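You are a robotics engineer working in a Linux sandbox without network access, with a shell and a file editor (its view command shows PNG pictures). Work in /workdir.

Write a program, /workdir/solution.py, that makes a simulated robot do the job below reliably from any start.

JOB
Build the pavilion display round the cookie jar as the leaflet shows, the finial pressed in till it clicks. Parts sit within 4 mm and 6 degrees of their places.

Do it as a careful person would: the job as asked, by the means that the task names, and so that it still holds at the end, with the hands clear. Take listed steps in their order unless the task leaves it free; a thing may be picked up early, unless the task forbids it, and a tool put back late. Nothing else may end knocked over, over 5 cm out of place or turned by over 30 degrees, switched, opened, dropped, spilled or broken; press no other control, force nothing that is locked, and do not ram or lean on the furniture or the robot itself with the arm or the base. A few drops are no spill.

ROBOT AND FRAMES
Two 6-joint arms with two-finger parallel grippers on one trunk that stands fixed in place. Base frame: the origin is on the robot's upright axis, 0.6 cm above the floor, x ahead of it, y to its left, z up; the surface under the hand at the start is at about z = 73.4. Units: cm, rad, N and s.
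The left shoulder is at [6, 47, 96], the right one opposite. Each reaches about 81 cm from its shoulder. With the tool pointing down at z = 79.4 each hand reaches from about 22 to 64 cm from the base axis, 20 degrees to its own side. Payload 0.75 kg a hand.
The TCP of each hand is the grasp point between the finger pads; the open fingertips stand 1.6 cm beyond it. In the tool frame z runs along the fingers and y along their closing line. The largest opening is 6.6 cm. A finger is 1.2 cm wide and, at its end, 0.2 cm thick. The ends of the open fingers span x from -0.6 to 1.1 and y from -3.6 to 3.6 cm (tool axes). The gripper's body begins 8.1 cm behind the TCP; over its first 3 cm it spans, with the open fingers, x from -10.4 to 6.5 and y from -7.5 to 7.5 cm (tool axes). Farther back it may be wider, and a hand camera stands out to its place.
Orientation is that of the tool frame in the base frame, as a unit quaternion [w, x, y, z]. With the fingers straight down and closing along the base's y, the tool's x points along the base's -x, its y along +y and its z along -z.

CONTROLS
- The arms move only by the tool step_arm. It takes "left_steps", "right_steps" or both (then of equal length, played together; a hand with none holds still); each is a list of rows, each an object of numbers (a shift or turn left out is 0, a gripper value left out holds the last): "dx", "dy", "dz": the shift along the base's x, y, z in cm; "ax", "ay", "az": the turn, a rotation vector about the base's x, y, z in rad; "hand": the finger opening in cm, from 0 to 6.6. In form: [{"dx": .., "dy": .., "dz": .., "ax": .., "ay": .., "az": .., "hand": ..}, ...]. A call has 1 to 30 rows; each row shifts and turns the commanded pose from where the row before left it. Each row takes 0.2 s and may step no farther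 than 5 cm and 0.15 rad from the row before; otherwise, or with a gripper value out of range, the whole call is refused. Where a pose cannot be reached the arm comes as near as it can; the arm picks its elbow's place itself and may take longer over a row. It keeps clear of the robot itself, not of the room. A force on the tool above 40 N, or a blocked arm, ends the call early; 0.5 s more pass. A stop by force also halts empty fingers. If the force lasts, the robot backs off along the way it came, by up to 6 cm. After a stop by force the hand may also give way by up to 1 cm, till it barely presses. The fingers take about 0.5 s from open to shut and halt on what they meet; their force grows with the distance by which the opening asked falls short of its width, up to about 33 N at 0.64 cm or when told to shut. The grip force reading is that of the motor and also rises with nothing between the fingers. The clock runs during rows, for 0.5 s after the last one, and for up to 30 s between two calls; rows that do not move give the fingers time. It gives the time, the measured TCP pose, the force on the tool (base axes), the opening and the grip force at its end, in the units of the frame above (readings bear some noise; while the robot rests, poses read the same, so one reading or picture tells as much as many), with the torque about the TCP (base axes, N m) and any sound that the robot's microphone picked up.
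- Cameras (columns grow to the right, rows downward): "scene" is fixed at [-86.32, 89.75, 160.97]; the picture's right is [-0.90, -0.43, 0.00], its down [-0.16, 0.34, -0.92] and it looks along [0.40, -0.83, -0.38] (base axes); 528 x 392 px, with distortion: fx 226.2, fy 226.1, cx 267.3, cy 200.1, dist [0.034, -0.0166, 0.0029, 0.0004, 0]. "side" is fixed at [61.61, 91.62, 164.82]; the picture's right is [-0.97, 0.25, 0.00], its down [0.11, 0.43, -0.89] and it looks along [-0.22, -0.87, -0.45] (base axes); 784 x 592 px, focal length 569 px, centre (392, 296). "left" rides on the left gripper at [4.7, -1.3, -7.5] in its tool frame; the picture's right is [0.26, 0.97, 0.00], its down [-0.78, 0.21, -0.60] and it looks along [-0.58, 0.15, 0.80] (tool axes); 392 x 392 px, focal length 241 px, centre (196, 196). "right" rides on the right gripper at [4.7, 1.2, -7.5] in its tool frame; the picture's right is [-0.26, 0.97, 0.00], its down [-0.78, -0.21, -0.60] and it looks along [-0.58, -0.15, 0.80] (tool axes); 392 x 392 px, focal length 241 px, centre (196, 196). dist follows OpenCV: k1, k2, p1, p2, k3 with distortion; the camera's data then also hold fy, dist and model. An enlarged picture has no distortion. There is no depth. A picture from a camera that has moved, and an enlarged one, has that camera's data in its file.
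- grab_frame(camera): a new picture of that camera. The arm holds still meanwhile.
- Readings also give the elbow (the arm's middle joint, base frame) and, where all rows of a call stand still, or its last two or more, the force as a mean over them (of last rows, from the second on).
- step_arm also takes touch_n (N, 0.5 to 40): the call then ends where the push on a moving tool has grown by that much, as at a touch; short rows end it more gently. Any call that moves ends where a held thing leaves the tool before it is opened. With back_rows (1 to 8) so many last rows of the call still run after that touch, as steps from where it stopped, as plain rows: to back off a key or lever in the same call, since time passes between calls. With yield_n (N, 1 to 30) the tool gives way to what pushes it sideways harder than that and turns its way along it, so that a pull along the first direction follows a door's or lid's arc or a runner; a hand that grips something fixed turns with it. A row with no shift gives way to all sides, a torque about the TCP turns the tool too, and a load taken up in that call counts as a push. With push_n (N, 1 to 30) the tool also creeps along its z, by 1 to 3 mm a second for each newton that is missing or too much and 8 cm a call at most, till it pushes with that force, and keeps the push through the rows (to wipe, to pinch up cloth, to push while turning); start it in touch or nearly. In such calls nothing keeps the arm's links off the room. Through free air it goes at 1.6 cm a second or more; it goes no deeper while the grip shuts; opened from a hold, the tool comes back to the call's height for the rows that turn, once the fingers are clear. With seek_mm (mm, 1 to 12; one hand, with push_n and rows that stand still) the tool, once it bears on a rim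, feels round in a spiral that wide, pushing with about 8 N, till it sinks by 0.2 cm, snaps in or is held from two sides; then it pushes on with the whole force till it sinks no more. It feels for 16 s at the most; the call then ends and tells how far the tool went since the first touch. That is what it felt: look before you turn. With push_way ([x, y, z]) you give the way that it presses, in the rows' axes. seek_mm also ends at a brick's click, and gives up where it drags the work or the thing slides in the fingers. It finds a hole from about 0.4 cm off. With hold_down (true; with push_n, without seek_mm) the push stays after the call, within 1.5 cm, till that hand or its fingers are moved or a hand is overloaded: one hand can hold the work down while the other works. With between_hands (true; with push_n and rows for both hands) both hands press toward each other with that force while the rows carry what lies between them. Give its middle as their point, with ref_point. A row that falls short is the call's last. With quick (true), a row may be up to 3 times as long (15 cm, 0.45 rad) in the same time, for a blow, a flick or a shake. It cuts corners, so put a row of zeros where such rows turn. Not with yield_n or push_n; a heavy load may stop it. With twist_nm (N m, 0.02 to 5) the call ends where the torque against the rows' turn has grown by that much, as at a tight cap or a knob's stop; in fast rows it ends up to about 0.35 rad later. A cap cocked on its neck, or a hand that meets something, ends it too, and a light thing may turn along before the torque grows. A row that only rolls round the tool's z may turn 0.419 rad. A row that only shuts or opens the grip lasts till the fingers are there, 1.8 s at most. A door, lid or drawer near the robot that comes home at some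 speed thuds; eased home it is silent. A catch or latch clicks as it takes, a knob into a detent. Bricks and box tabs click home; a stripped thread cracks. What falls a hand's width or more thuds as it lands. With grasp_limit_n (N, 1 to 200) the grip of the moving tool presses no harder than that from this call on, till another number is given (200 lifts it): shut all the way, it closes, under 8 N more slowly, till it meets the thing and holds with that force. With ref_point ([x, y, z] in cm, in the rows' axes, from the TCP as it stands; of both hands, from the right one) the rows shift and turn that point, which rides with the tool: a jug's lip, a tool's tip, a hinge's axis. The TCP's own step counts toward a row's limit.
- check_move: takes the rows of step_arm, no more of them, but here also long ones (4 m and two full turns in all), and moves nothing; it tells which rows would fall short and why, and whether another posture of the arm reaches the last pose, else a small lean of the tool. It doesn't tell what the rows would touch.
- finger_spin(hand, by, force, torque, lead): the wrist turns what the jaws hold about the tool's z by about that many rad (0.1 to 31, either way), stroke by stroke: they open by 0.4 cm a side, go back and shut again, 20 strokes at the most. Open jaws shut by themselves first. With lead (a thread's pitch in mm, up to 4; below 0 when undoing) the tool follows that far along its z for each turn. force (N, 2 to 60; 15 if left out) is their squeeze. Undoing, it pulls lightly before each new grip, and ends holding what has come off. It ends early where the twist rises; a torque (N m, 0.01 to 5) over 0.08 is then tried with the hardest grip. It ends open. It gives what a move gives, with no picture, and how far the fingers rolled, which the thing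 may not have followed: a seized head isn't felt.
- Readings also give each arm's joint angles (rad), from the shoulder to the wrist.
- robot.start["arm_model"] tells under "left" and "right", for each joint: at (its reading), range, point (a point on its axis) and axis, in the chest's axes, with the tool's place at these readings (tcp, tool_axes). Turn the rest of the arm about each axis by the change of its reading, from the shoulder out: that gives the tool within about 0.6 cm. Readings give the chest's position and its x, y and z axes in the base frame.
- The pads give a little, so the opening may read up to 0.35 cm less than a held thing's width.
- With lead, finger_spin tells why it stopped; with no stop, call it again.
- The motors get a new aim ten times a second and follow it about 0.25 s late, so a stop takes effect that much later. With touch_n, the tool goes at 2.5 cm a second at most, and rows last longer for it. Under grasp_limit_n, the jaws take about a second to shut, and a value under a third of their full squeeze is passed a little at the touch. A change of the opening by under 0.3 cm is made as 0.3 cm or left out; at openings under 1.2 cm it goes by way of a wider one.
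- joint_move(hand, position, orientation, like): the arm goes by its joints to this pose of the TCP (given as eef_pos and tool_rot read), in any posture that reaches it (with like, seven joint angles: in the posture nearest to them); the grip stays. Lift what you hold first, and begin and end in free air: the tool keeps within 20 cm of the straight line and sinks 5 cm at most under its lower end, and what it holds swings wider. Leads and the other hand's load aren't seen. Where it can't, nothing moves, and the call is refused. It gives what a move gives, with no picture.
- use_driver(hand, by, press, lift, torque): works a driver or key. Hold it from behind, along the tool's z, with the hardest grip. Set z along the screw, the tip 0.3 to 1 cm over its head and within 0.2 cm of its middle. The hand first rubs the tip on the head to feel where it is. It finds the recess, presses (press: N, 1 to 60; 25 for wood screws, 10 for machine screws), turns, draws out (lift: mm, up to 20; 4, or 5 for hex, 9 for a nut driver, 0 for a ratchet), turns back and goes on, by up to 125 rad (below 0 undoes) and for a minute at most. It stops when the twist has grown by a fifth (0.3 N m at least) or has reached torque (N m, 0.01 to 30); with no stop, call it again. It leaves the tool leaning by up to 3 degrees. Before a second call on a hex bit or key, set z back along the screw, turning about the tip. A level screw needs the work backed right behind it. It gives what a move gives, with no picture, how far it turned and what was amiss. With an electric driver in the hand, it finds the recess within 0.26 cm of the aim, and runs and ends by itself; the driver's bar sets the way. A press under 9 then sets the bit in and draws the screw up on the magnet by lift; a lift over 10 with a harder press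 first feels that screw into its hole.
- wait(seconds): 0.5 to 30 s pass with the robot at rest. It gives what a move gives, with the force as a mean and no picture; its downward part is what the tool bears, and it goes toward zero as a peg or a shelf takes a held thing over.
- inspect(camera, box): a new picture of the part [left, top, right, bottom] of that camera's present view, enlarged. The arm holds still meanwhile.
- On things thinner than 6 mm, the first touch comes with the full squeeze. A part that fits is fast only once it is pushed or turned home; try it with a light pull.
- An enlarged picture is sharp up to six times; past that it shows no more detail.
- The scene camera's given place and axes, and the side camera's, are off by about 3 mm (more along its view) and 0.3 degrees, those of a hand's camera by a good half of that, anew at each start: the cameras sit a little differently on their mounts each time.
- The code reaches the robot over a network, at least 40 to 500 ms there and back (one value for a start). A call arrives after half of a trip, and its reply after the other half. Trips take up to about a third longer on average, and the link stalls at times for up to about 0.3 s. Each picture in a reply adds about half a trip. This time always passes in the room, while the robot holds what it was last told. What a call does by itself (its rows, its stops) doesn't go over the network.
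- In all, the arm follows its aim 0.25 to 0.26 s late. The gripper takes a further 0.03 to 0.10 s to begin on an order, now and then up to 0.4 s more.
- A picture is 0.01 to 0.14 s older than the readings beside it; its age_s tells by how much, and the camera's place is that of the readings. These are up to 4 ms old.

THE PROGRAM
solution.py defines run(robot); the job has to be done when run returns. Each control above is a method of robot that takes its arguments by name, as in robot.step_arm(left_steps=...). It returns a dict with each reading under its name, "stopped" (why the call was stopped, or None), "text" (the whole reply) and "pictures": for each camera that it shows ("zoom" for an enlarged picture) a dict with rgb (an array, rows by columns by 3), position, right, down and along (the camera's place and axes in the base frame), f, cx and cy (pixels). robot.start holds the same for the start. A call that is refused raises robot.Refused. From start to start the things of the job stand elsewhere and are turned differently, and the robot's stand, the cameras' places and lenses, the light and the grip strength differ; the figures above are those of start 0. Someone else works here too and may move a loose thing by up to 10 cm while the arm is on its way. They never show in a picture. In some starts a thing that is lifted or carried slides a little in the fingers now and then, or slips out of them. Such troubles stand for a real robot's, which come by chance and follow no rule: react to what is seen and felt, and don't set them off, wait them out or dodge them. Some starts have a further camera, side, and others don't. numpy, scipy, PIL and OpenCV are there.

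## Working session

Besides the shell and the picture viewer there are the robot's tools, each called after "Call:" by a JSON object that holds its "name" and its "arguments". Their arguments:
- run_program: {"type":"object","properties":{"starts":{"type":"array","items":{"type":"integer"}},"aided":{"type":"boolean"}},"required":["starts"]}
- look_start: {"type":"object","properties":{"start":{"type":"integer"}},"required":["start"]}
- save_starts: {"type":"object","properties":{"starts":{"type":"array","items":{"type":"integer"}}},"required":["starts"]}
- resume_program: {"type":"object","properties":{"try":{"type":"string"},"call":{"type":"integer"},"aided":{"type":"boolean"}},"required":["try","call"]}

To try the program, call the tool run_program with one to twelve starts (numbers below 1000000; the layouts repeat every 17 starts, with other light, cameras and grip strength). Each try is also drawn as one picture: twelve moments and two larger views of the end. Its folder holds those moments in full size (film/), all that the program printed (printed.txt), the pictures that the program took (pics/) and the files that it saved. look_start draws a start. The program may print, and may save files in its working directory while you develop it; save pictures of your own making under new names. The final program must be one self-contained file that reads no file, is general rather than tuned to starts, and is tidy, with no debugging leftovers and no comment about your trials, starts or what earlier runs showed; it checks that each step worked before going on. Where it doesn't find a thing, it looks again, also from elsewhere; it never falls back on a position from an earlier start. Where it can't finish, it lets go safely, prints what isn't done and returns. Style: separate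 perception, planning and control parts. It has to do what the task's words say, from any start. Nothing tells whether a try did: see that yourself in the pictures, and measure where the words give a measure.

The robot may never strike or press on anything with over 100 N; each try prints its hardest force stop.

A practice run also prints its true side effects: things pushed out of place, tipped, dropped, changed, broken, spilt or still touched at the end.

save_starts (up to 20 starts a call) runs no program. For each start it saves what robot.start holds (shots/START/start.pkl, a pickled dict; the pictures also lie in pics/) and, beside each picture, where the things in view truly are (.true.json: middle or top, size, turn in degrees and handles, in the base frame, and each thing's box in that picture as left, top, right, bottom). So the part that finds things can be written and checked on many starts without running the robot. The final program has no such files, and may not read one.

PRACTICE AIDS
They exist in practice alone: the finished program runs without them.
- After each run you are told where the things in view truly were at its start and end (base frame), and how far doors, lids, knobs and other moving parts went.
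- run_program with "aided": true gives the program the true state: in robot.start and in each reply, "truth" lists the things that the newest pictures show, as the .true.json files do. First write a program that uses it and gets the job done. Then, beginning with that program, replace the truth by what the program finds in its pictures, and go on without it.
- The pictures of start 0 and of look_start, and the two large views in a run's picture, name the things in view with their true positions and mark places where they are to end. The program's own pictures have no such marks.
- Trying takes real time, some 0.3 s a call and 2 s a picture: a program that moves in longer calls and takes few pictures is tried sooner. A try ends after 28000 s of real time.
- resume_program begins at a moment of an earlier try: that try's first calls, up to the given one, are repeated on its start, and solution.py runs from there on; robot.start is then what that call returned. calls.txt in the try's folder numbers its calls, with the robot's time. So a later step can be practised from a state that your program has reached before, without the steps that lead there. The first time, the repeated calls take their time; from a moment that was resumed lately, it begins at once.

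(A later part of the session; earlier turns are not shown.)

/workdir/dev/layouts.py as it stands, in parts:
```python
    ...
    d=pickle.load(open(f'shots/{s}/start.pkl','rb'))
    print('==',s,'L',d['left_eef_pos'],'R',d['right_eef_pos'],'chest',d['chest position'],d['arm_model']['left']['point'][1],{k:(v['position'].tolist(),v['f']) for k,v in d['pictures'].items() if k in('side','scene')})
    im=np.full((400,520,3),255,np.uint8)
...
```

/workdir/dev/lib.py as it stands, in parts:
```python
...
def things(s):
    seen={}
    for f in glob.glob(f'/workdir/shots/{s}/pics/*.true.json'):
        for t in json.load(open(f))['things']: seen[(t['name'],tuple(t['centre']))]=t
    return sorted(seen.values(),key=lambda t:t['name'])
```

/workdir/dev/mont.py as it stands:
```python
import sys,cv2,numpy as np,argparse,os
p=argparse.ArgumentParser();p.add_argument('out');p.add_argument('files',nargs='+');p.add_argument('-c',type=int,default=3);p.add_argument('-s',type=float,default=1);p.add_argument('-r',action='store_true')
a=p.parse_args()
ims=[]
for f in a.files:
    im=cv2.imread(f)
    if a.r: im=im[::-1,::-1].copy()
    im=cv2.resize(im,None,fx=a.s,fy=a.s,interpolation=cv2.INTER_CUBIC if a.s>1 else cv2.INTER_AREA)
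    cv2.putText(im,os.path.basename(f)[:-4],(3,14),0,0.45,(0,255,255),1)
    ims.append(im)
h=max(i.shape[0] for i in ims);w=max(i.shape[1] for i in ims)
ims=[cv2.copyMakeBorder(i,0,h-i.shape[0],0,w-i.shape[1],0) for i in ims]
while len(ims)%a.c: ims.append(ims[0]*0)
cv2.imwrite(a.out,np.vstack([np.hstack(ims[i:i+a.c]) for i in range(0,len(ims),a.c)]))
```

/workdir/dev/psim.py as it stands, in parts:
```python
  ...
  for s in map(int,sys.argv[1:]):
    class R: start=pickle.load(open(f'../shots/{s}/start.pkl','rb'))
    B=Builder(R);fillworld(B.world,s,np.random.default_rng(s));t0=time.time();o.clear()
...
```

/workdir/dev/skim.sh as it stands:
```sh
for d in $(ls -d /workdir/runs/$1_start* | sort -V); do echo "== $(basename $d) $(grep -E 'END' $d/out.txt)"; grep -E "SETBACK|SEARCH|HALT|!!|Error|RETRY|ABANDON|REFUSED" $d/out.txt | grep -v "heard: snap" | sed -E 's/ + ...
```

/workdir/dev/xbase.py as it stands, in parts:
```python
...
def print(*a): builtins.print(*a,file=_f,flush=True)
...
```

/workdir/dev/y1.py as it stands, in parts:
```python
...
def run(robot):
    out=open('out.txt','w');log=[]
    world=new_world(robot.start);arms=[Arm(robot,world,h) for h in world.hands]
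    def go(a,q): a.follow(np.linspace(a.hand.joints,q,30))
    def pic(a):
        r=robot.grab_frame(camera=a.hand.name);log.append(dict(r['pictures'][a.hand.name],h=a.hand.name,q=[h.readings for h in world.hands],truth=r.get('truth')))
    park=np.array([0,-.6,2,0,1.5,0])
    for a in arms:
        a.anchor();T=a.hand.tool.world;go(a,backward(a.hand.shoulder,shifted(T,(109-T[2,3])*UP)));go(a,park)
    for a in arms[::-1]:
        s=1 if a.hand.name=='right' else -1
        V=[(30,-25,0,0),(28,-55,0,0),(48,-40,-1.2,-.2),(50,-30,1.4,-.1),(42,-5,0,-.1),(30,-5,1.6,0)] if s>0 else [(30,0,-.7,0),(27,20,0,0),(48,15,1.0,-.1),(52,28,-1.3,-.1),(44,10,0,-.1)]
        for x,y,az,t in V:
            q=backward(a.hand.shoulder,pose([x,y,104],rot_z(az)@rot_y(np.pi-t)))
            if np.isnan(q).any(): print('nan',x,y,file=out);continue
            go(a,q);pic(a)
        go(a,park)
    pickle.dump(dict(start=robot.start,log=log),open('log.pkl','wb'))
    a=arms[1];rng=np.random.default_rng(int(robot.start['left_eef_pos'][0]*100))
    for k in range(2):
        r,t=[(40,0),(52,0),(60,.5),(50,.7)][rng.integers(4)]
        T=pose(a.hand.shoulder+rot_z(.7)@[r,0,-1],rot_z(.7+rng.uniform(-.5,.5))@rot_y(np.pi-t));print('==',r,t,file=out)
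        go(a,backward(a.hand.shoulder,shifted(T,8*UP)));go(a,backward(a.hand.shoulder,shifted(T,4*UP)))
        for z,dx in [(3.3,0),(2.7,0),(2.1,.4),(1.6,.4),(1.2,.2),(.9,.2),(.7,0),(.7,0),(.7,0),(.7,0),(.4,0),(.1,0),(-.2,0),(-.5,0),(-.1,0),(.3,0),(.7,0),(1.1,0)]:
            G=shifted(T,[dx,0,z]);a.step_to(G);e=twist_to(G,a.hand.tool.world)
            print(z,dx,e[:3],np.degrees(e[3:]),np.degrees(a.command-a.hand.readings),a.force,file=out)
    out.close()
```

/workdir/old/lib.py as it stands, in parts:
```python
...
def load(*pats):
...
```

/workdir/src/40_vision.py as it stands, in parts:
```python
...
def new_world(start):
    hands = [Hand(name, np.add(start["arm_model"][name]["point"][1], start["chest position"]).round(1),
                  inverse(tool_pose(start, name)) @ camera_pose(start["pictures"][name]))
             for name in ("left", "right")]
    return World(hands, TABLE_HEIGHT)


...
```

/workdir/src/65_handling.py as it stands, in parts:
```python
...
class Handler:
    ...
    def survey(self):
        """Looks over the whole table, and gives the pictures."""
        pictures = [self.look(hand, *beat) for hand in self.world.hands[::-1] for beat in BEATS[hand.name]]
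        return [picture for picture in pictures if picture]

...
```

Call:
{"name": "run_program", "arguments": {"starts": [1025,2001,2002,2003,2004,2005,2007,2008,2009,2010,2012,2013]}}

```text
start 1025: the program ran to its end; ended at 1200 s after 919 calls; force stops 0; side effects: none; picture: runs/023_start1025/film.png
truly, at the start (base frame, cm): pavilion plinth middle [45.4, -19.9, 76.2], turned 77.0 degrees; post middle [40.2, 23.6, 83.4], turned -100.0 degrees; post middle [39.4, 19.1, 83.4], turned -100.0 degrees; post middle [38.6, 14.7, 83.4], turned -100.0 degrees; post middle [37.8, 10.3, 83.4], turned -100.0 degrees; cookie jar middle [59.6, -27.5, 77.7], turned -161.0 degrees; long beam middle [51.4, 14.9, 75.6], turned 92.0 degrees; long beam middle [70.5, -12.8, 75.6], turned 60.0 degrees; short beam middle [58.9, 4.3, 75.6], turned 98.0 degrees; short beam middle [66.1, 20.0, 75.6], turned 73.0 degrees; wide roof middle [46.3, -45.5, 77.5], turned 83.0 degrees; steep roof middle [28.6, -48.0, 79.4], turned 179.0 degrees; finial middle [30.1, -15.9, 75.6], turned 137.0 degrees; post holder middle [38.6, 14.7, 76.0], turned -100.0 degrees
truly, at the end (base frame, cm): pavilion plinth middle [45.3, -20.0, 76.2], turned 76.0 degrees; post middle [40.9, -11.7, 83.8], turned -73.0 degrees; post middle [37.7, -25.3, 83.7], turned 135.0 degrees; post middle [47.4, -27.7, 83.8], turned 168.0 degrees; post middle [50.7, -14.0, 83.8], turned -165.0 degrees; cookie jar middle [44.3, -19.6, 79.7], turned -142.0 degrees; long beam middle [49.1, -20.8, 88.4], turned 77.0 degrees; long beam middle [39.3, -18.5, 88.4], turned 77.0 degrees; short beam middle [42.6, -26.5, 90.0], turned -14.0 degrees; short beam middle [45.8, -12.9, 90.0],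 turned 167.0 degrees; wide roof middle [44.1, -19.7, 93.5], turned 77.0 degrees; steep roof middle [44.1, -19.7, 98.9], turned -103.0 degrees; finial middle [44.1, -19.7, 104.7], turned -129.0 degrees
The pavilion is built, and the finial has clicked in.

start 2001: the program ran to its end; ended at 1022 s after 761 calls; force stops 0; side effects: none; picture: runs/023_start2001/film.png
truly, at the start (base frame, cm): pavilion plinth middle [39.4, -12.2, 75.1], turned 2.0 degrees; post middle [39.2, 22.6, 82.3], turned -94.0 degrees; post middle [38.9, 18.1, 82.3], turned -94.0 degrees; post middle [38.6, 13.6, 82.3], turned -94.0 degrees; post middle [38.3, 9.1, 82.3], turned -94.0 degrees; cookie jar middle [36.9, -29.3, 76.6], turned -33.0 degrees; long beam middle [55.6, 11.7, 74.5], turned 67.0 degrees; long beam middle [55.1, 27.7, 74.5], turned -159.0 degrees; short beam middle [70.7, 16.4, 74.5], turned 148.0 degrees; short beam middle [58.7, -7.3, 74.5], turned 137.0 degrees; wide roof middle [53.8, -39.0, 76.4], turned 85.0 degrees; steep roof middle [35.9, -49.4, 78.3], turned 18.0 degrees; finial middle [59.4, -16.8, 74.5], turned 110.0 degrees; post holder middle [38.6, 13.6, 74.9], turned -94.0 degrees
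truly, at the end (base frame, cm): pavilion plinth middle [39.3, -12.2, 75.1], turned 2.0 degrees; post middle [32.5, -16.2, 82.7], turned 16.0 degrees; post middle [46.2, -5.8, 82.7], turned -57.0 degrees; post middle [32.2, -6.2, 82.7], turned -117.0 degrees; post middle [46.4, -15.8, 82.7], turned -90.0 degrees; cookie jar middle [39.4, -10.9, 78.6], turned 3.0 degrees; wide roof middle [39.4, -11.0, 92.4], turned 2.0 degrees; steep roof middle [39.4, -11.0, 97.9], turned 2.0 degrees; finial middle [39.4, -11.0, 103.6], turned 175.0 degrees
The pavilion is built, and the finial has clicked in.

start 2002: the program ran to its end; ended at 849 s after 664 calls; force stops 0; side effects: none; picture: runs/023_start2002/film.png
truly, at the start (base frame, cm): pavilion plinth middle [35.4, -21.1, 74.8], turned 83.0 degrees; post middle [33.9, 13.9, 82.0], turned -77.0 degrees; post middle [34.9, 9.5, 82.0], turned -77.0 degrees; post middle [36.0, 5.2, 82.0], turned -77.0 degrees; post middle [37.0, 0.8, 82.0], turned -77.0 degrees; cookie jar middle [52.3, -35.4, 76.3], turned -141.0 degrees; long beam middle [49.6, -20.8, 74.2], turned -83.0 degrees; long beam middle [61.2, -3.6, 74.2], turned -103.0 degrees; short beam middle [45.8, 21.8, 74.2], turned -27.0 degrees; short beam middle [51.4, 5.7, 74.2], turned -95.0 degrees; wide roof middle [44.4, -56.3, 76.1], turned -99.0 degrees; steep roof middle [26.5, -59.1, 78.0], turned 162.0 degrees; finial middle [60.3, -21.8, 74.2], turned -24.0 degrees; post holder middle [36.0, 5.2, 74.6], turned -77.0 degrees
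truly, at the end (base frame, cm): pavilion plinth middle [35.4, -21.1, 74.8], turned 83.0 degrees; post middle [28.5, -27.4, 82.4], turned -156.0 degrees; post middle [38.4, -28.5, 82.4], turned -157.0 degrees; post middle [30.1, -13.5, 82.4], turned -111.0 degrees; post middle [40.0, -14.6, 82.4], turned -111.0 degrees; cookie jar middle [34.2, -20.9, 78.3], turned -116.0 degrees; long beam middle [39.2, -21.5, 87.0], turned -96.0 degrees; long beam middle [29.3, -20.4, 87.0], turned 83.0 degrees; short beam middle [35.1, -14.1, 88.6], turned 173.0 degrees; wide roof middle [34.2, -21.1, 92.1], turned 83.0 degrees; steep roof middle [34.2, -21.1, 97.6], turned -97.0 degrees; finial middle [34.2, -21.1, 103.3], turned -97.0 degrees
The pavilion is built, and the finial has clicked in.

start 2003: the program ran to its end; ended at 1086 s after 826 calls; force stops 0; side effects: none; picture: runs/023_start2003/film.png
truly, at the start (base frame, cm): pavilion plinth middle [54.1, -0.3, 76.2], turned -102.0 degrees; post middle [28.6, 29.5, 83.4], turned -76.0 degrees; post middle [29.7, 25.1, 83.4], turned -76.0 degrees; post middle [30.8, 20.7, 83.4], turned -76.0 degrees; post middle [31.9, 16.4, 83.4], turned -76.0 degrees; cookie jar middle [55.9, -19.1, 77.7], turned 123.0 degrees; long beam middle [37.0, -0.5, 75.6], turned 103.0 degrees; long beam middle [47.8, 33.4, 75.6], turned 114.0 degrees; short beam middle [46.0, 20.6, 75.6], turned 102.0 degrees; short beam middle [71.3, 21.7, 75.6], turned -120.0 degrees; wide roof middle [67.4, -33.5, 77.5], turned -78.0 degrees; steep roof middle [45.1, -32.4, 79.4], turned -19.0 degrees; finial middle [35.1, -15.9, 75.6], turned -26.0 degrees; post holder middle [30.8, 20.7, 76.0], turned -76.0 degrees
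truly, at the end (base frame, cm): pavilion plinth middle [48.1, -2.5, 76.2], turned -103.0 degrees; post middle [42.9, -8.5, 83.8], turned -27.0 degrees; cookie jar middle [49.3, -2.7, 79.7], turned 120.0 degrees; long beam middle [44.5, -1.6, 88.4], turned -103.0 degrees; wide roof middle [49.3, -2.8, 93.5], turned -103.0 degrees; steep roof middle [49.3, -2.7, 99.0], turned -103.0 degrees; finial middle [49.3, -2.7, 104.7], turned -104.0 degrees; post holder middle [30.8, 20.8, 76.0], turned -76.0 degrees
The pavilion is built, and the finial has clicked in.

start 2004: the program ran to its end; ended at 1032 s after 746 calls; force stops 0; side effects: none; picture: runs/023_start2004/film.png
truly, at the start (base frame, cm): pavilion plinth middle [41.3, -31.9, 75.6], turned 174.0 degrees; post middle [34.2, 10.9, 82.8], turned -102.0 degrees; post middle [33.2, 6.5, 82.8], turned -102.0 degrees; post middle [32.3, 2.1, 82.8], turned -102.0 degrees; post middle [31.3, -2.3, 82.8], turned -102.0 degrees; cookie jar middle [60.4, -34.9, 77.1], turned -120.0 degrees; long beam middle [50.8, 21.5, 75.0], turned -2.0 degrees; long beam middle [47.3, 8.6, 75.0], turned -38.0 degrees; short beam middle [32.0, 27.2, 75.0], turned -127.0 degrees; short beam middle [69.6, -21.5, 75.0], turned 161.0 degrees; wide roof middle [54.2, -57.8, 76.9], turned -86.0 degrees; steep roof middle [36.8, -50.4, 78.8], turned -169.0 degrees; finial middle [33.3, -12.5, 75.0], turned -178.0 degrees; post holder middle [32.3, 2.1, 75.4], turned -102.0 degrees
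truly, at the end (base frame, cm): pavilion plinth middle [41.3, -31.8, 75.6], turned 174.0 degrees; post middle [33.7, -37.3, 83.2], turned 158.0 degrees; post middle [34.7, -27.4, 83.2], turned -174.0 degrees; post middle [47.7, -38.7, 83.2], turned -157.0 degrees; post middle [48.7, -28.7, 83.2], turned -142.0 degrees; cookie jar middle [41.2, -33.0, 79.1], turned -142.0 degrees; long beam middle [40.8, -38.0, 87.8], turned 174.0 degrees; long beam middle [41.8, -28.1, 87.8], turned 174.0 degrees; short beam middle [48.2, -33.7, 89.4], turned 84.0 degrees; short beam middle [34.2, -32.3, 89.4], turned -96.0 degrees; wide roof middle [41.3, -33.0, 92.9], turned -6.0 degrees; steep roof middle [41.3, -33.0, 98.4], turned 174.0 degrees; finial middle [41.3, -33.0, 104.1], turned -142.0 degrees
The pavilion is built, and the finial has clicked in.

start 2005: the program ran to its end; ended at 1255 s after 825 calls; force stops 0; side effects: none; picture: runs/023_start2005/film.png
truly, at the start (base frame, cm): pavilion plinth middle [44.0, -13.3, 75.7], turned 4.0 degrees; post middle [33.2, 25.9, 82.8], turned -82.0 degrees; post middle [33.9, 21.4, 82.8], turned -82.0 degrees; post middle [34.5, 17.0, 82.8], turned -82.0 degrees; post middle [35.2, 12.5, 82.8], turned -82.0 degrees; cookie jar middle [61.6, -14.0, 77.1], turned -99.0 degrees; long beam middle [59.2, 13.1, 75.1], turned 166.0 degrees; long beam middle [44.9, 30.9, 75.1], turned 135.0 degrees; short beam middle [56.2, 29.2, 75.1], turned -57.0 degrees; short beam middle [54.5, 3.9, 75.1], turned 23.0 degrees; wide roof middle [60.1, -40.9, 77.0], turned 108.0 degrees; steep roof middle [40.7, -39.4, 78.8], turned -103.0 degrees; finial middle [38.6, 16.4, 75.1], turned -87.0 degrees; post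 holder middle [34.5, 17.0, 75.5], turned -82.0 degrees
truly, at the end (base frame, cm): pavilion plinth middle [44.0, -13.3, 75.7], turned 4.0 degrees; post middle [51.3, -16.7, 83.2], turned -145.0 degrees; cookie jar middle [44.0, -12.1, 79.1], turned -139.0 degrees; wide roof middle [43.9, -12.2, 92.9], turned -177.0 degrees; steep roof middle [44.0, -12.2, 98.4], turned -176.0 degrees; finial middle [44.0, -12.2, 104.2], turned 148.0 degrees
The pavilion is built, and the finial has clicked in.

start 2007: the program ran to its end; ended at 1206 s after 806 calls; force stops 0; side effects: none; picture: runs/023_start2007/film.png
truly, at the start (base frame, cm): pavilion plinth middle [36.3, -11.2, 75.0], turned -1.0 degrees; post middle [30.1, 22.1, 82.2], turned -91.0 degrees; post middle [30.0, 17.6, 82.2], turned -91.0 degrees; post middle [30.0, 13.1, 82.2], turned -91.0 degrees; post middle [29.9, 8.6, 82.2], turned -91.0 degrees; cookie jar middle [30.4, -32.4, 76.5], turned -59.0 degrees; long beam middle [64.0, -8.4, 74.4], turned -45.0 degrees; long beam middle [67.2, 9.9, 74.4], turned 74.0 degrees; short beam middle [51.6, 5.8, 74.4], turned -138.0 degrees; short beam middle [51.5, 19.2, 74.4], turned 7.0 degrees; wide roof middle [52.2, -42.6, 76.3], turned 54.0 degrees; steep roof middle [30.1, -47.7, 78.2], turned 153.0 degrees; finial middle [52.5, -18.4, 74.4], turned 107.0 degrees; post holder middle [30.0, 13.1, 74.8], turned -91.0 degrees
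truly, at the end (base frame, cm): pavilion plinth middle [36.4, -11.2, 75.0], turned -1.0 degrees; post middle [29.5, -4.9, 82.6], turned -92.0 degrees; post middle [29.3, -14.9, 82.6], turned -145.0 degrees; post middle [43.3, -15.1, 82.6], turned -93.0 degrees; post middle [43.5, -5.1, 82.6], turned -104.0 degrees; cookie jar middle [36.4, -10.0, 78.5], turned -45.0 degrees; long beam middle [36.5, -4.9, 87.2], turned -1.0 degrees; long beam middle [36.4, -15.0, 87.2], turned -1.0 degrees; short beam middle [29.4, -9.9, 88.8], turned 89.0 degrees; short beam middle [43.4, -10.0, 88.8], turned -91.0 degrees; wide roof middle [36.4, -10.0, 92.3], turned -1.0 degrees; steep roof middle [36.5, -10.0, 97.8], turned 179.0 degrees; finial middle [36.5, -10.0, 103.5], turned -180.0 degrees
The pavilion is built, and the finial has clicked in.

start 2008: the program ran to its end; ended at 1263 s after 886 calls; force stops 0; side effects: none; picture: runs/023_start2008/film.png
truly, at the start (base frame, cm): pavilion plinth middle [65.4, -13.4, 76.2], turned 103.0 degrees; post middle [31.8, 22.7, 83.4], turned -85.0 degrees; post middle [32.2, 18.2, 83.4], turned -85.0 degrees; post middle [32.6, 13.7, 83.4], turned -85.0 degrees; post middle [33.0, 9.3, 83.4], turned -85.0 degrees; cookie jar middle [46.2, -35.4, 77.7], turned -149.0 degrees; long beam middle [49.3, -4.8, 75.6], turned 107.0 degrees; long beam middle [45.0, 16.4, 75.6], turned 141.0 degrees; short beam middle [67.9, 11.8, 75.6], turned -153.0 degrees; short beam middle [34.8, -12.8, 75.6], turned 45.0 degrees; wide roof middle [47.1, -53.4, 77.5], turned -171.0 degrees; steep roof middle [47.5, -20.6, 79.4], turned 82.0 degrees; finial middle [34.5, -28.2, 75.6], turned 166.0 degrees; post holder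 middle [32.6, 13.7, 76.0], turned -85.0 degrees; pavilion leaflet middle [78.0, -50.9, 88.1], turned -88.0 degrees
truly, at the end (base frame, cm): pavilion plinth middle [53.1, -18.6, 76.2], turned 100.0 degrees; post middle [45.7, -12.8, 83.8], turned -19.0 degrees; post middle [48.2, -26.6, 83.8], turned 176.0 degrees; post middle [58.1, -24.8, 83.8], turned -94.0 degrees; post middle [55.6, -11.0, 83.8], turned -107.0 degrees; cookie jar middle [51.9, -18.8, 79.7], turned -131.0 degrees; long beam middle [47.0, -19.7, 88.4], turned -80.0 degrees; long beam middle [56.9, -18.0, 88.4], turned 100.0 degrees; short beam middle [53.1, -25.7, 90.0], turned 10.0 degrees; short beam middle [50.7, -12.0, 90.0], turned 10.0 degrees; wide roof middle [51.9, -18.8, 93.5], turned 101.0 degrees; steep roof middle [51.8, -18.8, 98.9], turned -79.0 degrees; finial middle [51.8, -18.8, 104.7], turned -80.0 degrees
The pavilion is built, and the finial has clicked in.

start 2009: the program ran to its end; ended at 1197 s after 731 calls; force stops 0; side effects: none; picture: runs/023_start2009/film.png
truly, at the start (base frame, cm): pavilion plinth middle [45.2, -11.1, 76.3], turned -91.0 degrees; post middle [33.9, 23.6, 83.5], turned -95.0 degrees; post middle [33.5, 19.1, 83.5], turned -95.0 degrees; post middle [33.1, 14.6, 83.5], turned -95.0 degrees; post middle [32.8, 10.2, 83.5], turned -95.0 degrees; cookie jar middle [45.3, -29.0, 77.8], turned 38.0 degrees; long beam middle [31.2, -13.7, 75.7], turned 83.0 degrees; long beam middle [55.1, 7.0, 75.7], turned -29.0 degrees; short beam middle [62.8, -16.2, 75.7], turned -65.0 degrees; short beam middle [54.2, 21.7, 75.7], turned -108.0 degrees; wide roof middle [50.6, -55.0, 77.6], turned -47.0 degrees; steep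 roof middle [29.8, -44.0, 79.5], turned -115.0 degrees; finial middle [26.2, -16.4, 75.7], turned -71.0 degrees; post holder middle [33.1, 14.6, 76.1], turned -95.0 degrees
truly, at the end (base frame, cm): pavilion plinth middle [45.2, -11.1, 76.3], turned -91.0 degrees; post middle [41.6, -4.0, 83.9], turned -61.0 degrees; post middle [41.2, -18.0, 83.9], turned 163.0 degrees; post middle [51.2, -18.2, 83.9], turned -94.0 degrees; post middle [51.6, -4.2, 83.9], turned -123.0 degrees; cookie jar middle [46.3, -11.1, 79.8], turned 69.0 degrees; long beam middle [41.4, -11.0, 88.5], turned -91.0 degrees; wide roof middle [46.3, -11.2, 93.6], turned 89.0 degrees; steep roof middle [46.4, -11.2, 99.0], turned 89.0 degrees; finial middle [46.4, -11.2, 104.8], turned -91.0 degrees
The pavilion is built, and the finial has clicked in.

start 2010: the program ran to its end; ended at 1234 s after 754 calls; force stops 0; side effects: none; picture: runs/023_start2010/film.png
truly, at the start (base frame, cm): pavilion plinth middle [50.0, -39.9, 74.9], turned -6.0 degrees; post middle [33.4, 12.1, 82.1], turned -105.0 degrees; post middle [32.2, 7.8, 82.1], turned -105.0 degrees; post middle [31.0, 3.5, 82.1], turned -105.0 degrees; post middle [29.9, -0.9, 82.1], turned -105.0 degrees; cookie jar middle [39.3, -23.2, 76.4], turned -134.0 degrees; long beam middle [52.8, 8.5, 74.3], turned -29.0 degrees; long beam middle [63.7, -17.0, 74.3], turned 106.0 degrees; short beam middle [50.4, -15.1, 74.3], turned 87.0 degrees; short beam middle [39.5, 12.0, 74.3], turned -94.0 degrees; wide roof middle [39.0, -68.2, 76.2], turned 86.0 degrees; steep roof middle [28.7, -46.2, 78.1], turned -83.0 degrees; finial middle [27.1, -32.4, 74.3], turned -62.0 degrees; post holder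 middle [31.0, 3.5, 74.7], turned -105.0 degrees
truly, at the end (base frame, cm): pavilion plinth middle [50.0, -39.9, 74.9], turned -6.0 degrees; post middle [42.6, -42.9, 82.5], turned -112.0 degrees; post middle [43.8, -32.9, 82.5], turned -113.0 degrees; post middle [56.6, -44.4, 82.5], turned -157.0 degrees; post middle [57.7, -34.5, 82.5], turned -158.0 degrees; cookie jar middle [50.2, -38.6, 78.4], turned -148.0 degrees; long beam middle [49.6, -43.6, 87.1], turned 173.0 degrees; long beam middle [50.8, -33.7, 87.1], turned -7.0 degrees; short beam middle [57.1, -39.5, 88.7], turned 83.0 degrees; wide roof middle [50.1, -38.7, 92.2], turned 174.0 degrees; steep roof middle [50.0, -38.7, 97.6], turned -6.0 degrees; finial middle [50.0, -38.7, 103.4], turned 151.0 degrees
The pavilion is built, and the finial has clicked in.

start 2012: the program ran to its end; ended at 1127 s after 731 calls; force stops 0; side effects: none; picture: runs/023_start2012/film.png
truly, at the start (base frame, cm): pavilion plinth middle [39.5, -7.7, 75.0], turned 3.0 degrees; post middle [28.7, 29.8, 82.2], turned -84.0 degrees; post middle [29.1, 25.3, 82.2], turned -84.0 degrees; post middle [29.6, 20.8, 82.2], turned -84.0 degrees; post middle [30.0, 16.3, 82.2], turned -84.0 degrees; cookie jar middle [52.8, -23.0, 76.5], turned 50.0 degrees; long beam middle [58.0, 13.6, 74.4], turned -169.0 degrees; long beam middle [31.5, 37.9, 74.4], turned -3.0 degrees; short beam middle [44.1, 25.8, 74.4], turned -52.0 degrees; short beam middle [59.7, 7.9, 74.4], turned -4.0 degrees; wide roof middle [62.1, -38.4, 76.3], turned 101.0 degrees; steep roof middle [42.0, -38.2, 78.2], turned 82.0 degrees; finial middle [37.5, 20.3, 74.4], turned -98.0 degrees; post holder middle [29.6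, 20.8, 74.8], turned -84.0 degrees
truly, at the end (base frame, cm): pavilion plinth middle [39.5, -7.7, 75.0], turned 3.0 degrees; post middle [46.1, -1.2, 82.6], turned -45.0 degrees; post middle [32.7, -12.0, 82.6], turned -44.0 degrees; post middle [32.2, -2.0, 82.6], turned -56.0 degrees; cookie jar middle [39.4, -6.4, 78.5], turned 65.0 degrees; long beam middle [39.2, -1.6, 87.2], turned -177.0 degrees; wide roof middle [39.4, -6.6, 92.3], turned -177.0 degrees; steep roof middle [39.3, -6.6, 97.8], turned 3.0 degrees; finial middle [39.3, -6.6, 103.5], turned 153.0 degrees; post holder middle [29.4, 20.9, 74.8], turned -84.0 degrees
The pavilion is built, and the finial has clicked in.

start 2013: the program ran to its end; ended at 1114 s after 775 calls; force stops 0; side effects: none; picture: runs/023_start2013/film.png
truly, at the start (base frame, cm): pavilion plinth middle [46.1, -2.7, 75.9], turned -178.0 degrees; post middle [27.3, 29.2, 83.1], turned -68.0 degrees; post middle [29.0, 25.0, 83.1], turned -68.0 degrees; post middle [30.6, 20.8, 83.1], turned -68.0 degrees; post middle [32.3, 16.6, 83.1], turned -68.0 degrees; cookie jar middle [37.9, -45.5, 77.4], turned 88.0 degrees; long beam middle [38.9, 26.2, 75.3], turned 93.0 degrees; long beam middle [45.6, 22.5, 75.3], turned -81.0 degrees; short beam middle [62.7, 9.9, 75.3], turned 65.0 degrees; short beam middle [65.1, 25.9, 75.3], turned 38.0 degrees; wide roof middle [55.0, -46.9, 77.2], turned 105.0 degrees; steep roof middle [44.3, -26.1, 79.1], turned 162.0 degrees; finial middle [41.4, 32.8, 75.3], turned -55.0 degrees; post holder middle [30.6, 20.8, 75.7], turned -68.0 degrees
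truly, at the end (base frame, cm): pavilion plinth middle [46.1, -2.7, 75.9], turned -178.0 degrees; cookie jar middle [46.1, -4.0, 79.4], turned 44.0 degrees; wide roof middle [46.2, -4.0, 93.2], turned -178.0 degrees; steep roof middle [46.2, -4.0, 98.6], turned 3.0 degrees; finial middle [46.2, -4.0, 104.4], turned -36.0 degrees; post holder middle [30.6, 20.8, 75.7], turned -68.0 degrees
The pavilion is built, and the finial has clicked in.
```

```bash
cd /workdir; sh dev/skim.sh 023 | cut -c1-600; cat /tmp/ps1.txt /tmp/ps2.txt | sort -n | awk '{printf "%s:%s ", $1,$2}'; grep -h FAIL /tmp/ps?.txt | cut -c1-250
```

```text
== 023_start1025 [919] END t=1200 real=1608 cpu=100
[46] SEARCH steep [ 29.68 -47.18 79.29];[107] SEARCH short1 [58.36 22.61 75.52];[302] RETRY post2;[460] RETRY long1;[486] RETRY long1;[504] RETRY long1;[522] RETRY long1;
== 023_start2001 [761] END t=1022 real=1329 cpu=77
[103] SEARCH short0 [ 56.34 -14.4 74.47];
== 023_start2002 [664] END t=849 real=1133 cpu=64
[323] SETBACK the long beam is not where it was;[323] SEARCH long0 [ 55.96 -23.34 74.18];
== 023_start2003 [826] END t=1086 real=1413 cpu=71
[81] SEARCH plinth [47.74 -1.76 76.35];[151] SEARCH short0 [63.53 23.58 75.72];[521] SETBACK the short beam is not where it was;
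== 023_start2004 [746] END t=1032 real=1248 cpu=68
[47] SETBACK the cookie jar is not where it was;[691] SETBACK the finial is not where it was;[691] SEARCH finial [ 32.87 -12.25 75.04];
== 023_start2005 [825] END t=1255 real=1606 cpu=81
[675] SETBACK the steep roof is not where it was;[675] SEARCH steep [ 40.29 -39.26 78.75];
== 023_start2007 [806] END t=1206 real=1505 cpu=75
[104] SEARCH long0 [ 56.96 -11.59 74.4 ];[124] SEARCH long1 [61.29 14.7 74.4 ];[340] RETRY post1;[470] SETBACK something lies under the long beam;
== 023_start2008 [886] END t=1263 real=1713 cpu=79
[135] SEARCH plinth [ 50. -18.83 76.04];[198] SEARCH short1 [61.29 17.65 75.48];
== 023_start2009 [731] END t=1196 real=1958 cpu=71
[100] SEARCH short0 [ 56.97 -22.45 75.74];
== 023_start2010 [754] END t=1234 real=1705 cpu=119
[109] SEARCH long0 [ 56.14 -19.26 74.26];
== 023_start2012 [731] END t=1127 real=1454 cpu=75
[512] RETRY short0;
== 023_start2013 [775] END t=1114 real=1586 cpu=81
[112] SEARCH short0 [55.57 12.95 75.1 ];[518] SETBACK the short beam is not where it was;[518] SEARCH short0 [ 29.5 -15.79 75.17];
0:ok 1:ok 2:ok 3:ok 4:ok 5:ok 6:ok 7:ok 8:ok 9:ok 10:ok 11:ok 12:ok 13:ok 14:ok 15:ok 16:ok 17:FAIL 18:ok 20:ok 21:ok 22:FAIL 23:ok 24:ok 25:ok 26:ok 27:ok 30:ok 32:ok 34:FAIL 35:ok 36:ok 37:ok 38:ok 39:ok 40:ok 41:ok 42:ok 43:ok 44:ok 45:ok 46:ok 47:ok 48:ok 49:ok 50:ok 51:FAIL 52:ok 53:ok 54:ok 55:ok 56:FAIL 57:ok 58:ok 59:ok 60:ok 61:ok 170000:ok 170001:ok 170002:ok 170003:ok 170004:ok 170005:FAIL 170006:ok 170007:ok 170008:ok 170009:ok 170010:ok 170011:ok 170012:ok 170013:ok 170014:ok 170015:ok 170016:ok 850000:FAIL 850001:ok 850005:FAIL 51 FAIL 61s co:r3(0.8) far po:r0(0.0) far po:r0(0.0) far po:r0(0.3) far po:r1(0.5) lo:r0(0.1) far lo:r2(0.1) far sh:r0(0.1) far <NO SHORT BEAM CAN BE BROUGHT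 TO ITS SEAT>
170005 FAIL 7s fi:r0(0.0>0.0)* DRAW-pl:r[-12.  -8.] <NO COOKIE JAR CAN BE BROUGHT TO ITS SEAT>
850000 FAIL 54s co:r3(0.6) far po:r0(0.0) far po:r0(0.0) far po:r0(0.3) far po:r1(0.3) lo:r0(0.1) far lo:r2(0.1) far sh:r0(0.1) far <NO SHORT BEAM CAN BE BROUGHT TO ITS SEAT>
850005 FAIL 6s fi:r0(0.0>0.0)* DRAW-pl:r[-12.  -8.] <NO COOKIE JAR CAN BE BROUGHT TO ITS SEAT>
17 FAIL 131s co:r3(0.5) far po:r0(0.0) far po:r0(0.0) far po:r0(0.1) far po:r1(0.5) lo:r0(0.1) far lo:r2(0.1) far sh:r0(0.1) far <NO SHORT BEAM CAN BE BROUGHT TO ITS SEAT>
22 FAIL 9s fi:r0(0.0>0.0)* DRAW-pl:r[-12.  -8.] <NO COOKIE JAR CAN BE BROUGHT TO ITS SEAT>
34 FAIL 68s co:r4(0.5) far po:r0(0.0) far po:r0(0.0) far po:r0(0.1) far po:r1(0.3) far lo:r0(0.1) far lo:r2(0.1) far sh:r0(0.1) far <NO SHORT BEAM CAN BE BROUGHT TO ITS SEAT>
56 FAIL 7s fi:r0(0.0>0.0)* DRAW-pl:r[-12.  -8.] <NO COOKIE JAR CAN BE BROUGHT TO ITS SEAT>
```

View /workdir/runs/023_start2008/film.png

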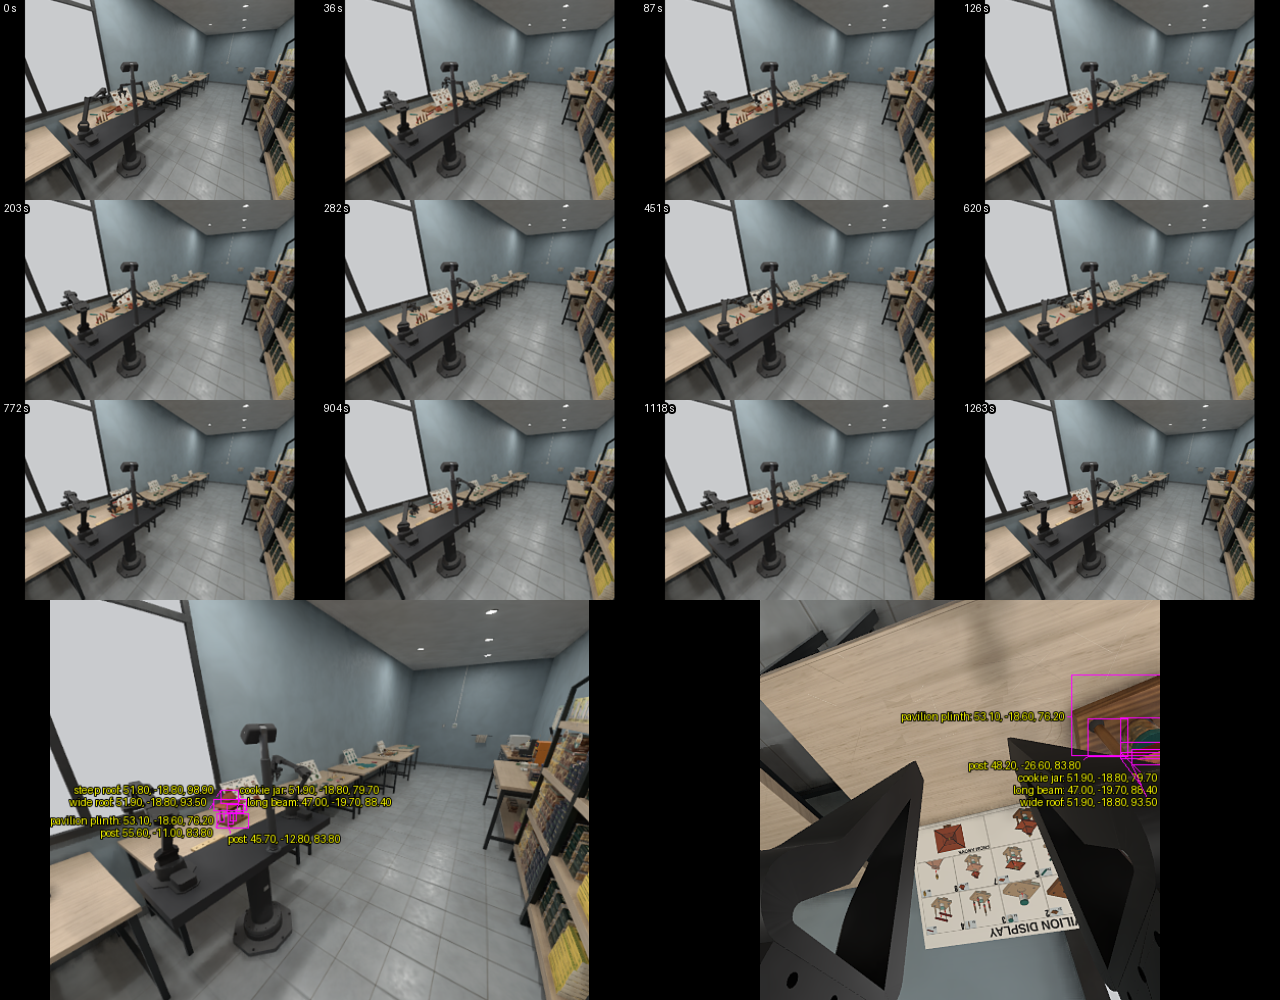

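```bash
cd /workdir/dev; cat > /tmp/q.py <<'E'
from lib import *
for s in (0,17,34,51,850000,5,22,56,170005,850005):
    st=pickle.load(open(f'../shots/{s}/start.pkl','rb'))
    print(s,list(st['pictures']),st['chest position'],st['left_eef_pos'],st['right_eef_pos'],[np.round(st['arm_model'][h]['point'][1],1) for h in('left','right')])
    print('   ','; '.join(f"{t['name'].replace('pavilion ','')} {np.round(t['centre']).astype(int).tolist()} {t['yaw']:.0f}" for t in things(s) if t['name']!='post'))
E
PYTHONPATH=$PYTHONPATH:. python /tmp/q.py; ls ../shots/17/pics ../shots/22/pics ../shots/34/pics ../shots/56/pics| grep png; python mont.py /tmp/m.png ../shots/17/pics/*scene.png ../shots/34/pics/*scene.png ../shots/22/pics/*scene.png ../shots/56/pics/*scene.png -c 2 -s 1.6
```

```text
0 ['scene', 'right', 'left', 'side'] [0.02, 0.01, 96.01] [28.44, 5.92, 107.77] [39.84, -39.53, 102.01] [array([ 6., 47.,  0.]), array([  6., -47.,   0.])]
    cookie jar [36, -35, 76] -91; finial [53, 8, 74] -125; long beam [49, -14, 74] -125; long beam [55, 5, 74] 68; leaflet [76, -57, 87] -91; plinth [52, -35, 75] 176; post holder [31, 3, 74] -89; short beam [29, -22, 74] -103; short beam [67, -15, 74] 127; steep roof [28, -51, 78] -152; wide roof [49, -64, 76] 111
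17 ['scene', 'right', 'left', 'side'] [-0.24, 3.32, 95.94] [18.85, 47.06, 91.45] [18.81, -46.93, 91.37] [array([ 6.3, 43.7,  1.7]), array([  6.2, -50.2,  -1.9])]
    finial [46, -35, 76] -170; long beam [28, -48, 76] -170; long beam [45, -39, 76] 23; plinth [15, -66, 76] 131; post holder [27, -23, 76] -134; short beam [40, -62, 76] 82; steep roof [-16, -73, 81] 162; wide roof [-7, -84, 78] 65
34 ['scene', 'right', 'left', 'side'] [-0.25, 3.37, 95.92] [18.85, 47.06, 91.46] [18.8, -46.93, 91.37] [array([ 6.3, 43.7,  1.7]), array([  6.2, -50.3,  -1.9])]
    finial [46, -35, 76] -170; long beam [28, -48, 76] -170; long beam [45, -39, 76] 23; plinth [15, -65, 76] 132; post holder [27, -23, 76] -134; short beam [40, -62, 76] 82; steep roof [-13, -75, 80] -109; wide roof [-7, -84, 78] 66
51 ['scene', 'right', 'left', 'side'] [-0.23, 2.81, 95.96] [18.86, 47.07, 91.45] [18.79, -46.9, 91.38] [array([ 6.2, 44.3,  1.4]), array([  6.2, -49.7,  -1.5])]
    finial [46, -35, 75] -170; long beam [28, -48, 75] -170; long beam [45, -39, 75] 23; plinth [15, -66, 76] 131; post holder [27, -23, 76] -134; short beam [40, -62, 75] 82; steep roof [-25, -81, 77] -95; wide roof [-7, -84, 77] 66
850000 ['scene', 'right', 'left', 'side'] [-0.25, 2.96, 95.96] [18.84, 47.06, 91.46] [18.8, -46.93, 91.37] [array([ 6.2, 44.1,  1.5]), array([  6.2, -49.9,  -1.6])]
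    finial [46, -35, 75] -170; long beam [28, -48, 75] -170; long beam [45, -39, 75] 23; plinth [15, -66, 76] 131; post holder [27, -23, 76] -134; short beam [40, -62, 75] 82; steep roof [-18, -73, 79] 173; wide roof [-7, -84, 77] 66
5 ['scene', 'right', 'left', 'side'] [-0.01, 0.01, 96.0] [26.29, 12.38, 107.6] [32.71, -13.43, 101.95] [array([ 6., 47.,  0.]), array([  6., -47.,   0.])]
    cookie jar [60, -28, 78] -161; finial [30, -16, 76] 137; long beam [51, 15, 76] 92; long beam [70, -13, 76] 60; plinth [45, -20, 76] 77; post holder [39, 15, 76] -100; short beam [59, 4, 76] 98; short beam [66, 20, 76] 73; steep roof [29, -48, 79] 179; wide roof [46, -46, 78] 83
22 ['scene', 'right', 'left', 'side'] [-0.02, -0.01, 96.0] [34.27, 9.06, 101.79] [36.55, -20.29, 101.8] [array([ 6., 47.,  0.]), array([  6., -47.,   0.])]
    cookie jar [83, -17, 77] -116; finial [54, -30, 75] -178; long beam [47, 7, 75] 137; long beam [80, 1, 75] 105; plinth [67, -22, 76] 122; post holder [38, -2, 75] -55; short beam [60, 5, 75] 143; short beam [54, 21, 75] 118; steep roof [75, -54, 79] -136; wide roof [86, -40, 77] 128
56 ['scene', 'right', 'left', 'side'] [-0.0, 0.01, 96.0] [34.96, 5.53, 98.84] [35.88, -21.47, 105.14] [array([ 6., 47.,  0.]), array([  6., -47.,   0.])]
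    cookie jar [83, -17, 77] -116; finial [54, -30, 75] -178; long beam [47, 7, 75] 137; long beam [80, 1, 75] 105; plinth [67, -22, 75] 122; post holder [38, -2, 75] -55; short beam [60, 5, 75] 143; short beam [54, 21, 75] 118; steep roof [75, -54, 78] -136; wide roof [86, -40, 76] 128
170005 ['scene', 'right', 'left', 'side'] [0.01, 0.0, 96.0] [33.87, 10.34, 99.12] [42.12, -30.71, 104.29] [array([ 6., 47.,  0.]), array([  6., -47.,   0.])]
    cookie jar [83, -17, 77] -116; finial [54, -30, 75] -178; long beam [47, 7, 75] 137; long beam [80, 1, 75] 105; plinth [67, -22, 75] 122; post holder [38, -2, 75] -55; short beam [60, 5, 75] 143; short beam [54, 21, 75] 118; steep roof [75, -54, 78] -136; wide roof [86, -40, 77] 128
850005 ['scene', 'right', 'left', 'side'] [-0.0, -0.02, 95.99] [34.23, 9.06, 98.02] [41.8, -28.68, 98.91] [array([ 6., 47.,  0.]), array([  6., -47.,   0.])]
    cookie jar [83, -17, 76] -116; finial [54, -30, 74] -178; long beam [47, 7, 74] 137; long beam [80, 1, 74] 105; plinth [67, -22, 74] 122; post holder [38, -2, 74] -55; short beam [60, 5, 74] 143; short beam [54, 21, 74] 118; steep roof [75, -54, 78] -136; wide roof [86, -40, 76] 128
000_left.png
000_right.png
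000_scene.png
000_side.png
000_left.png
000_right.png
000_scene.png
000_side.png
000_left.png
000_right.png
000_scene.png
000_side.png
000_left.png
000_right.png
000_scene.png
000_side.png
```

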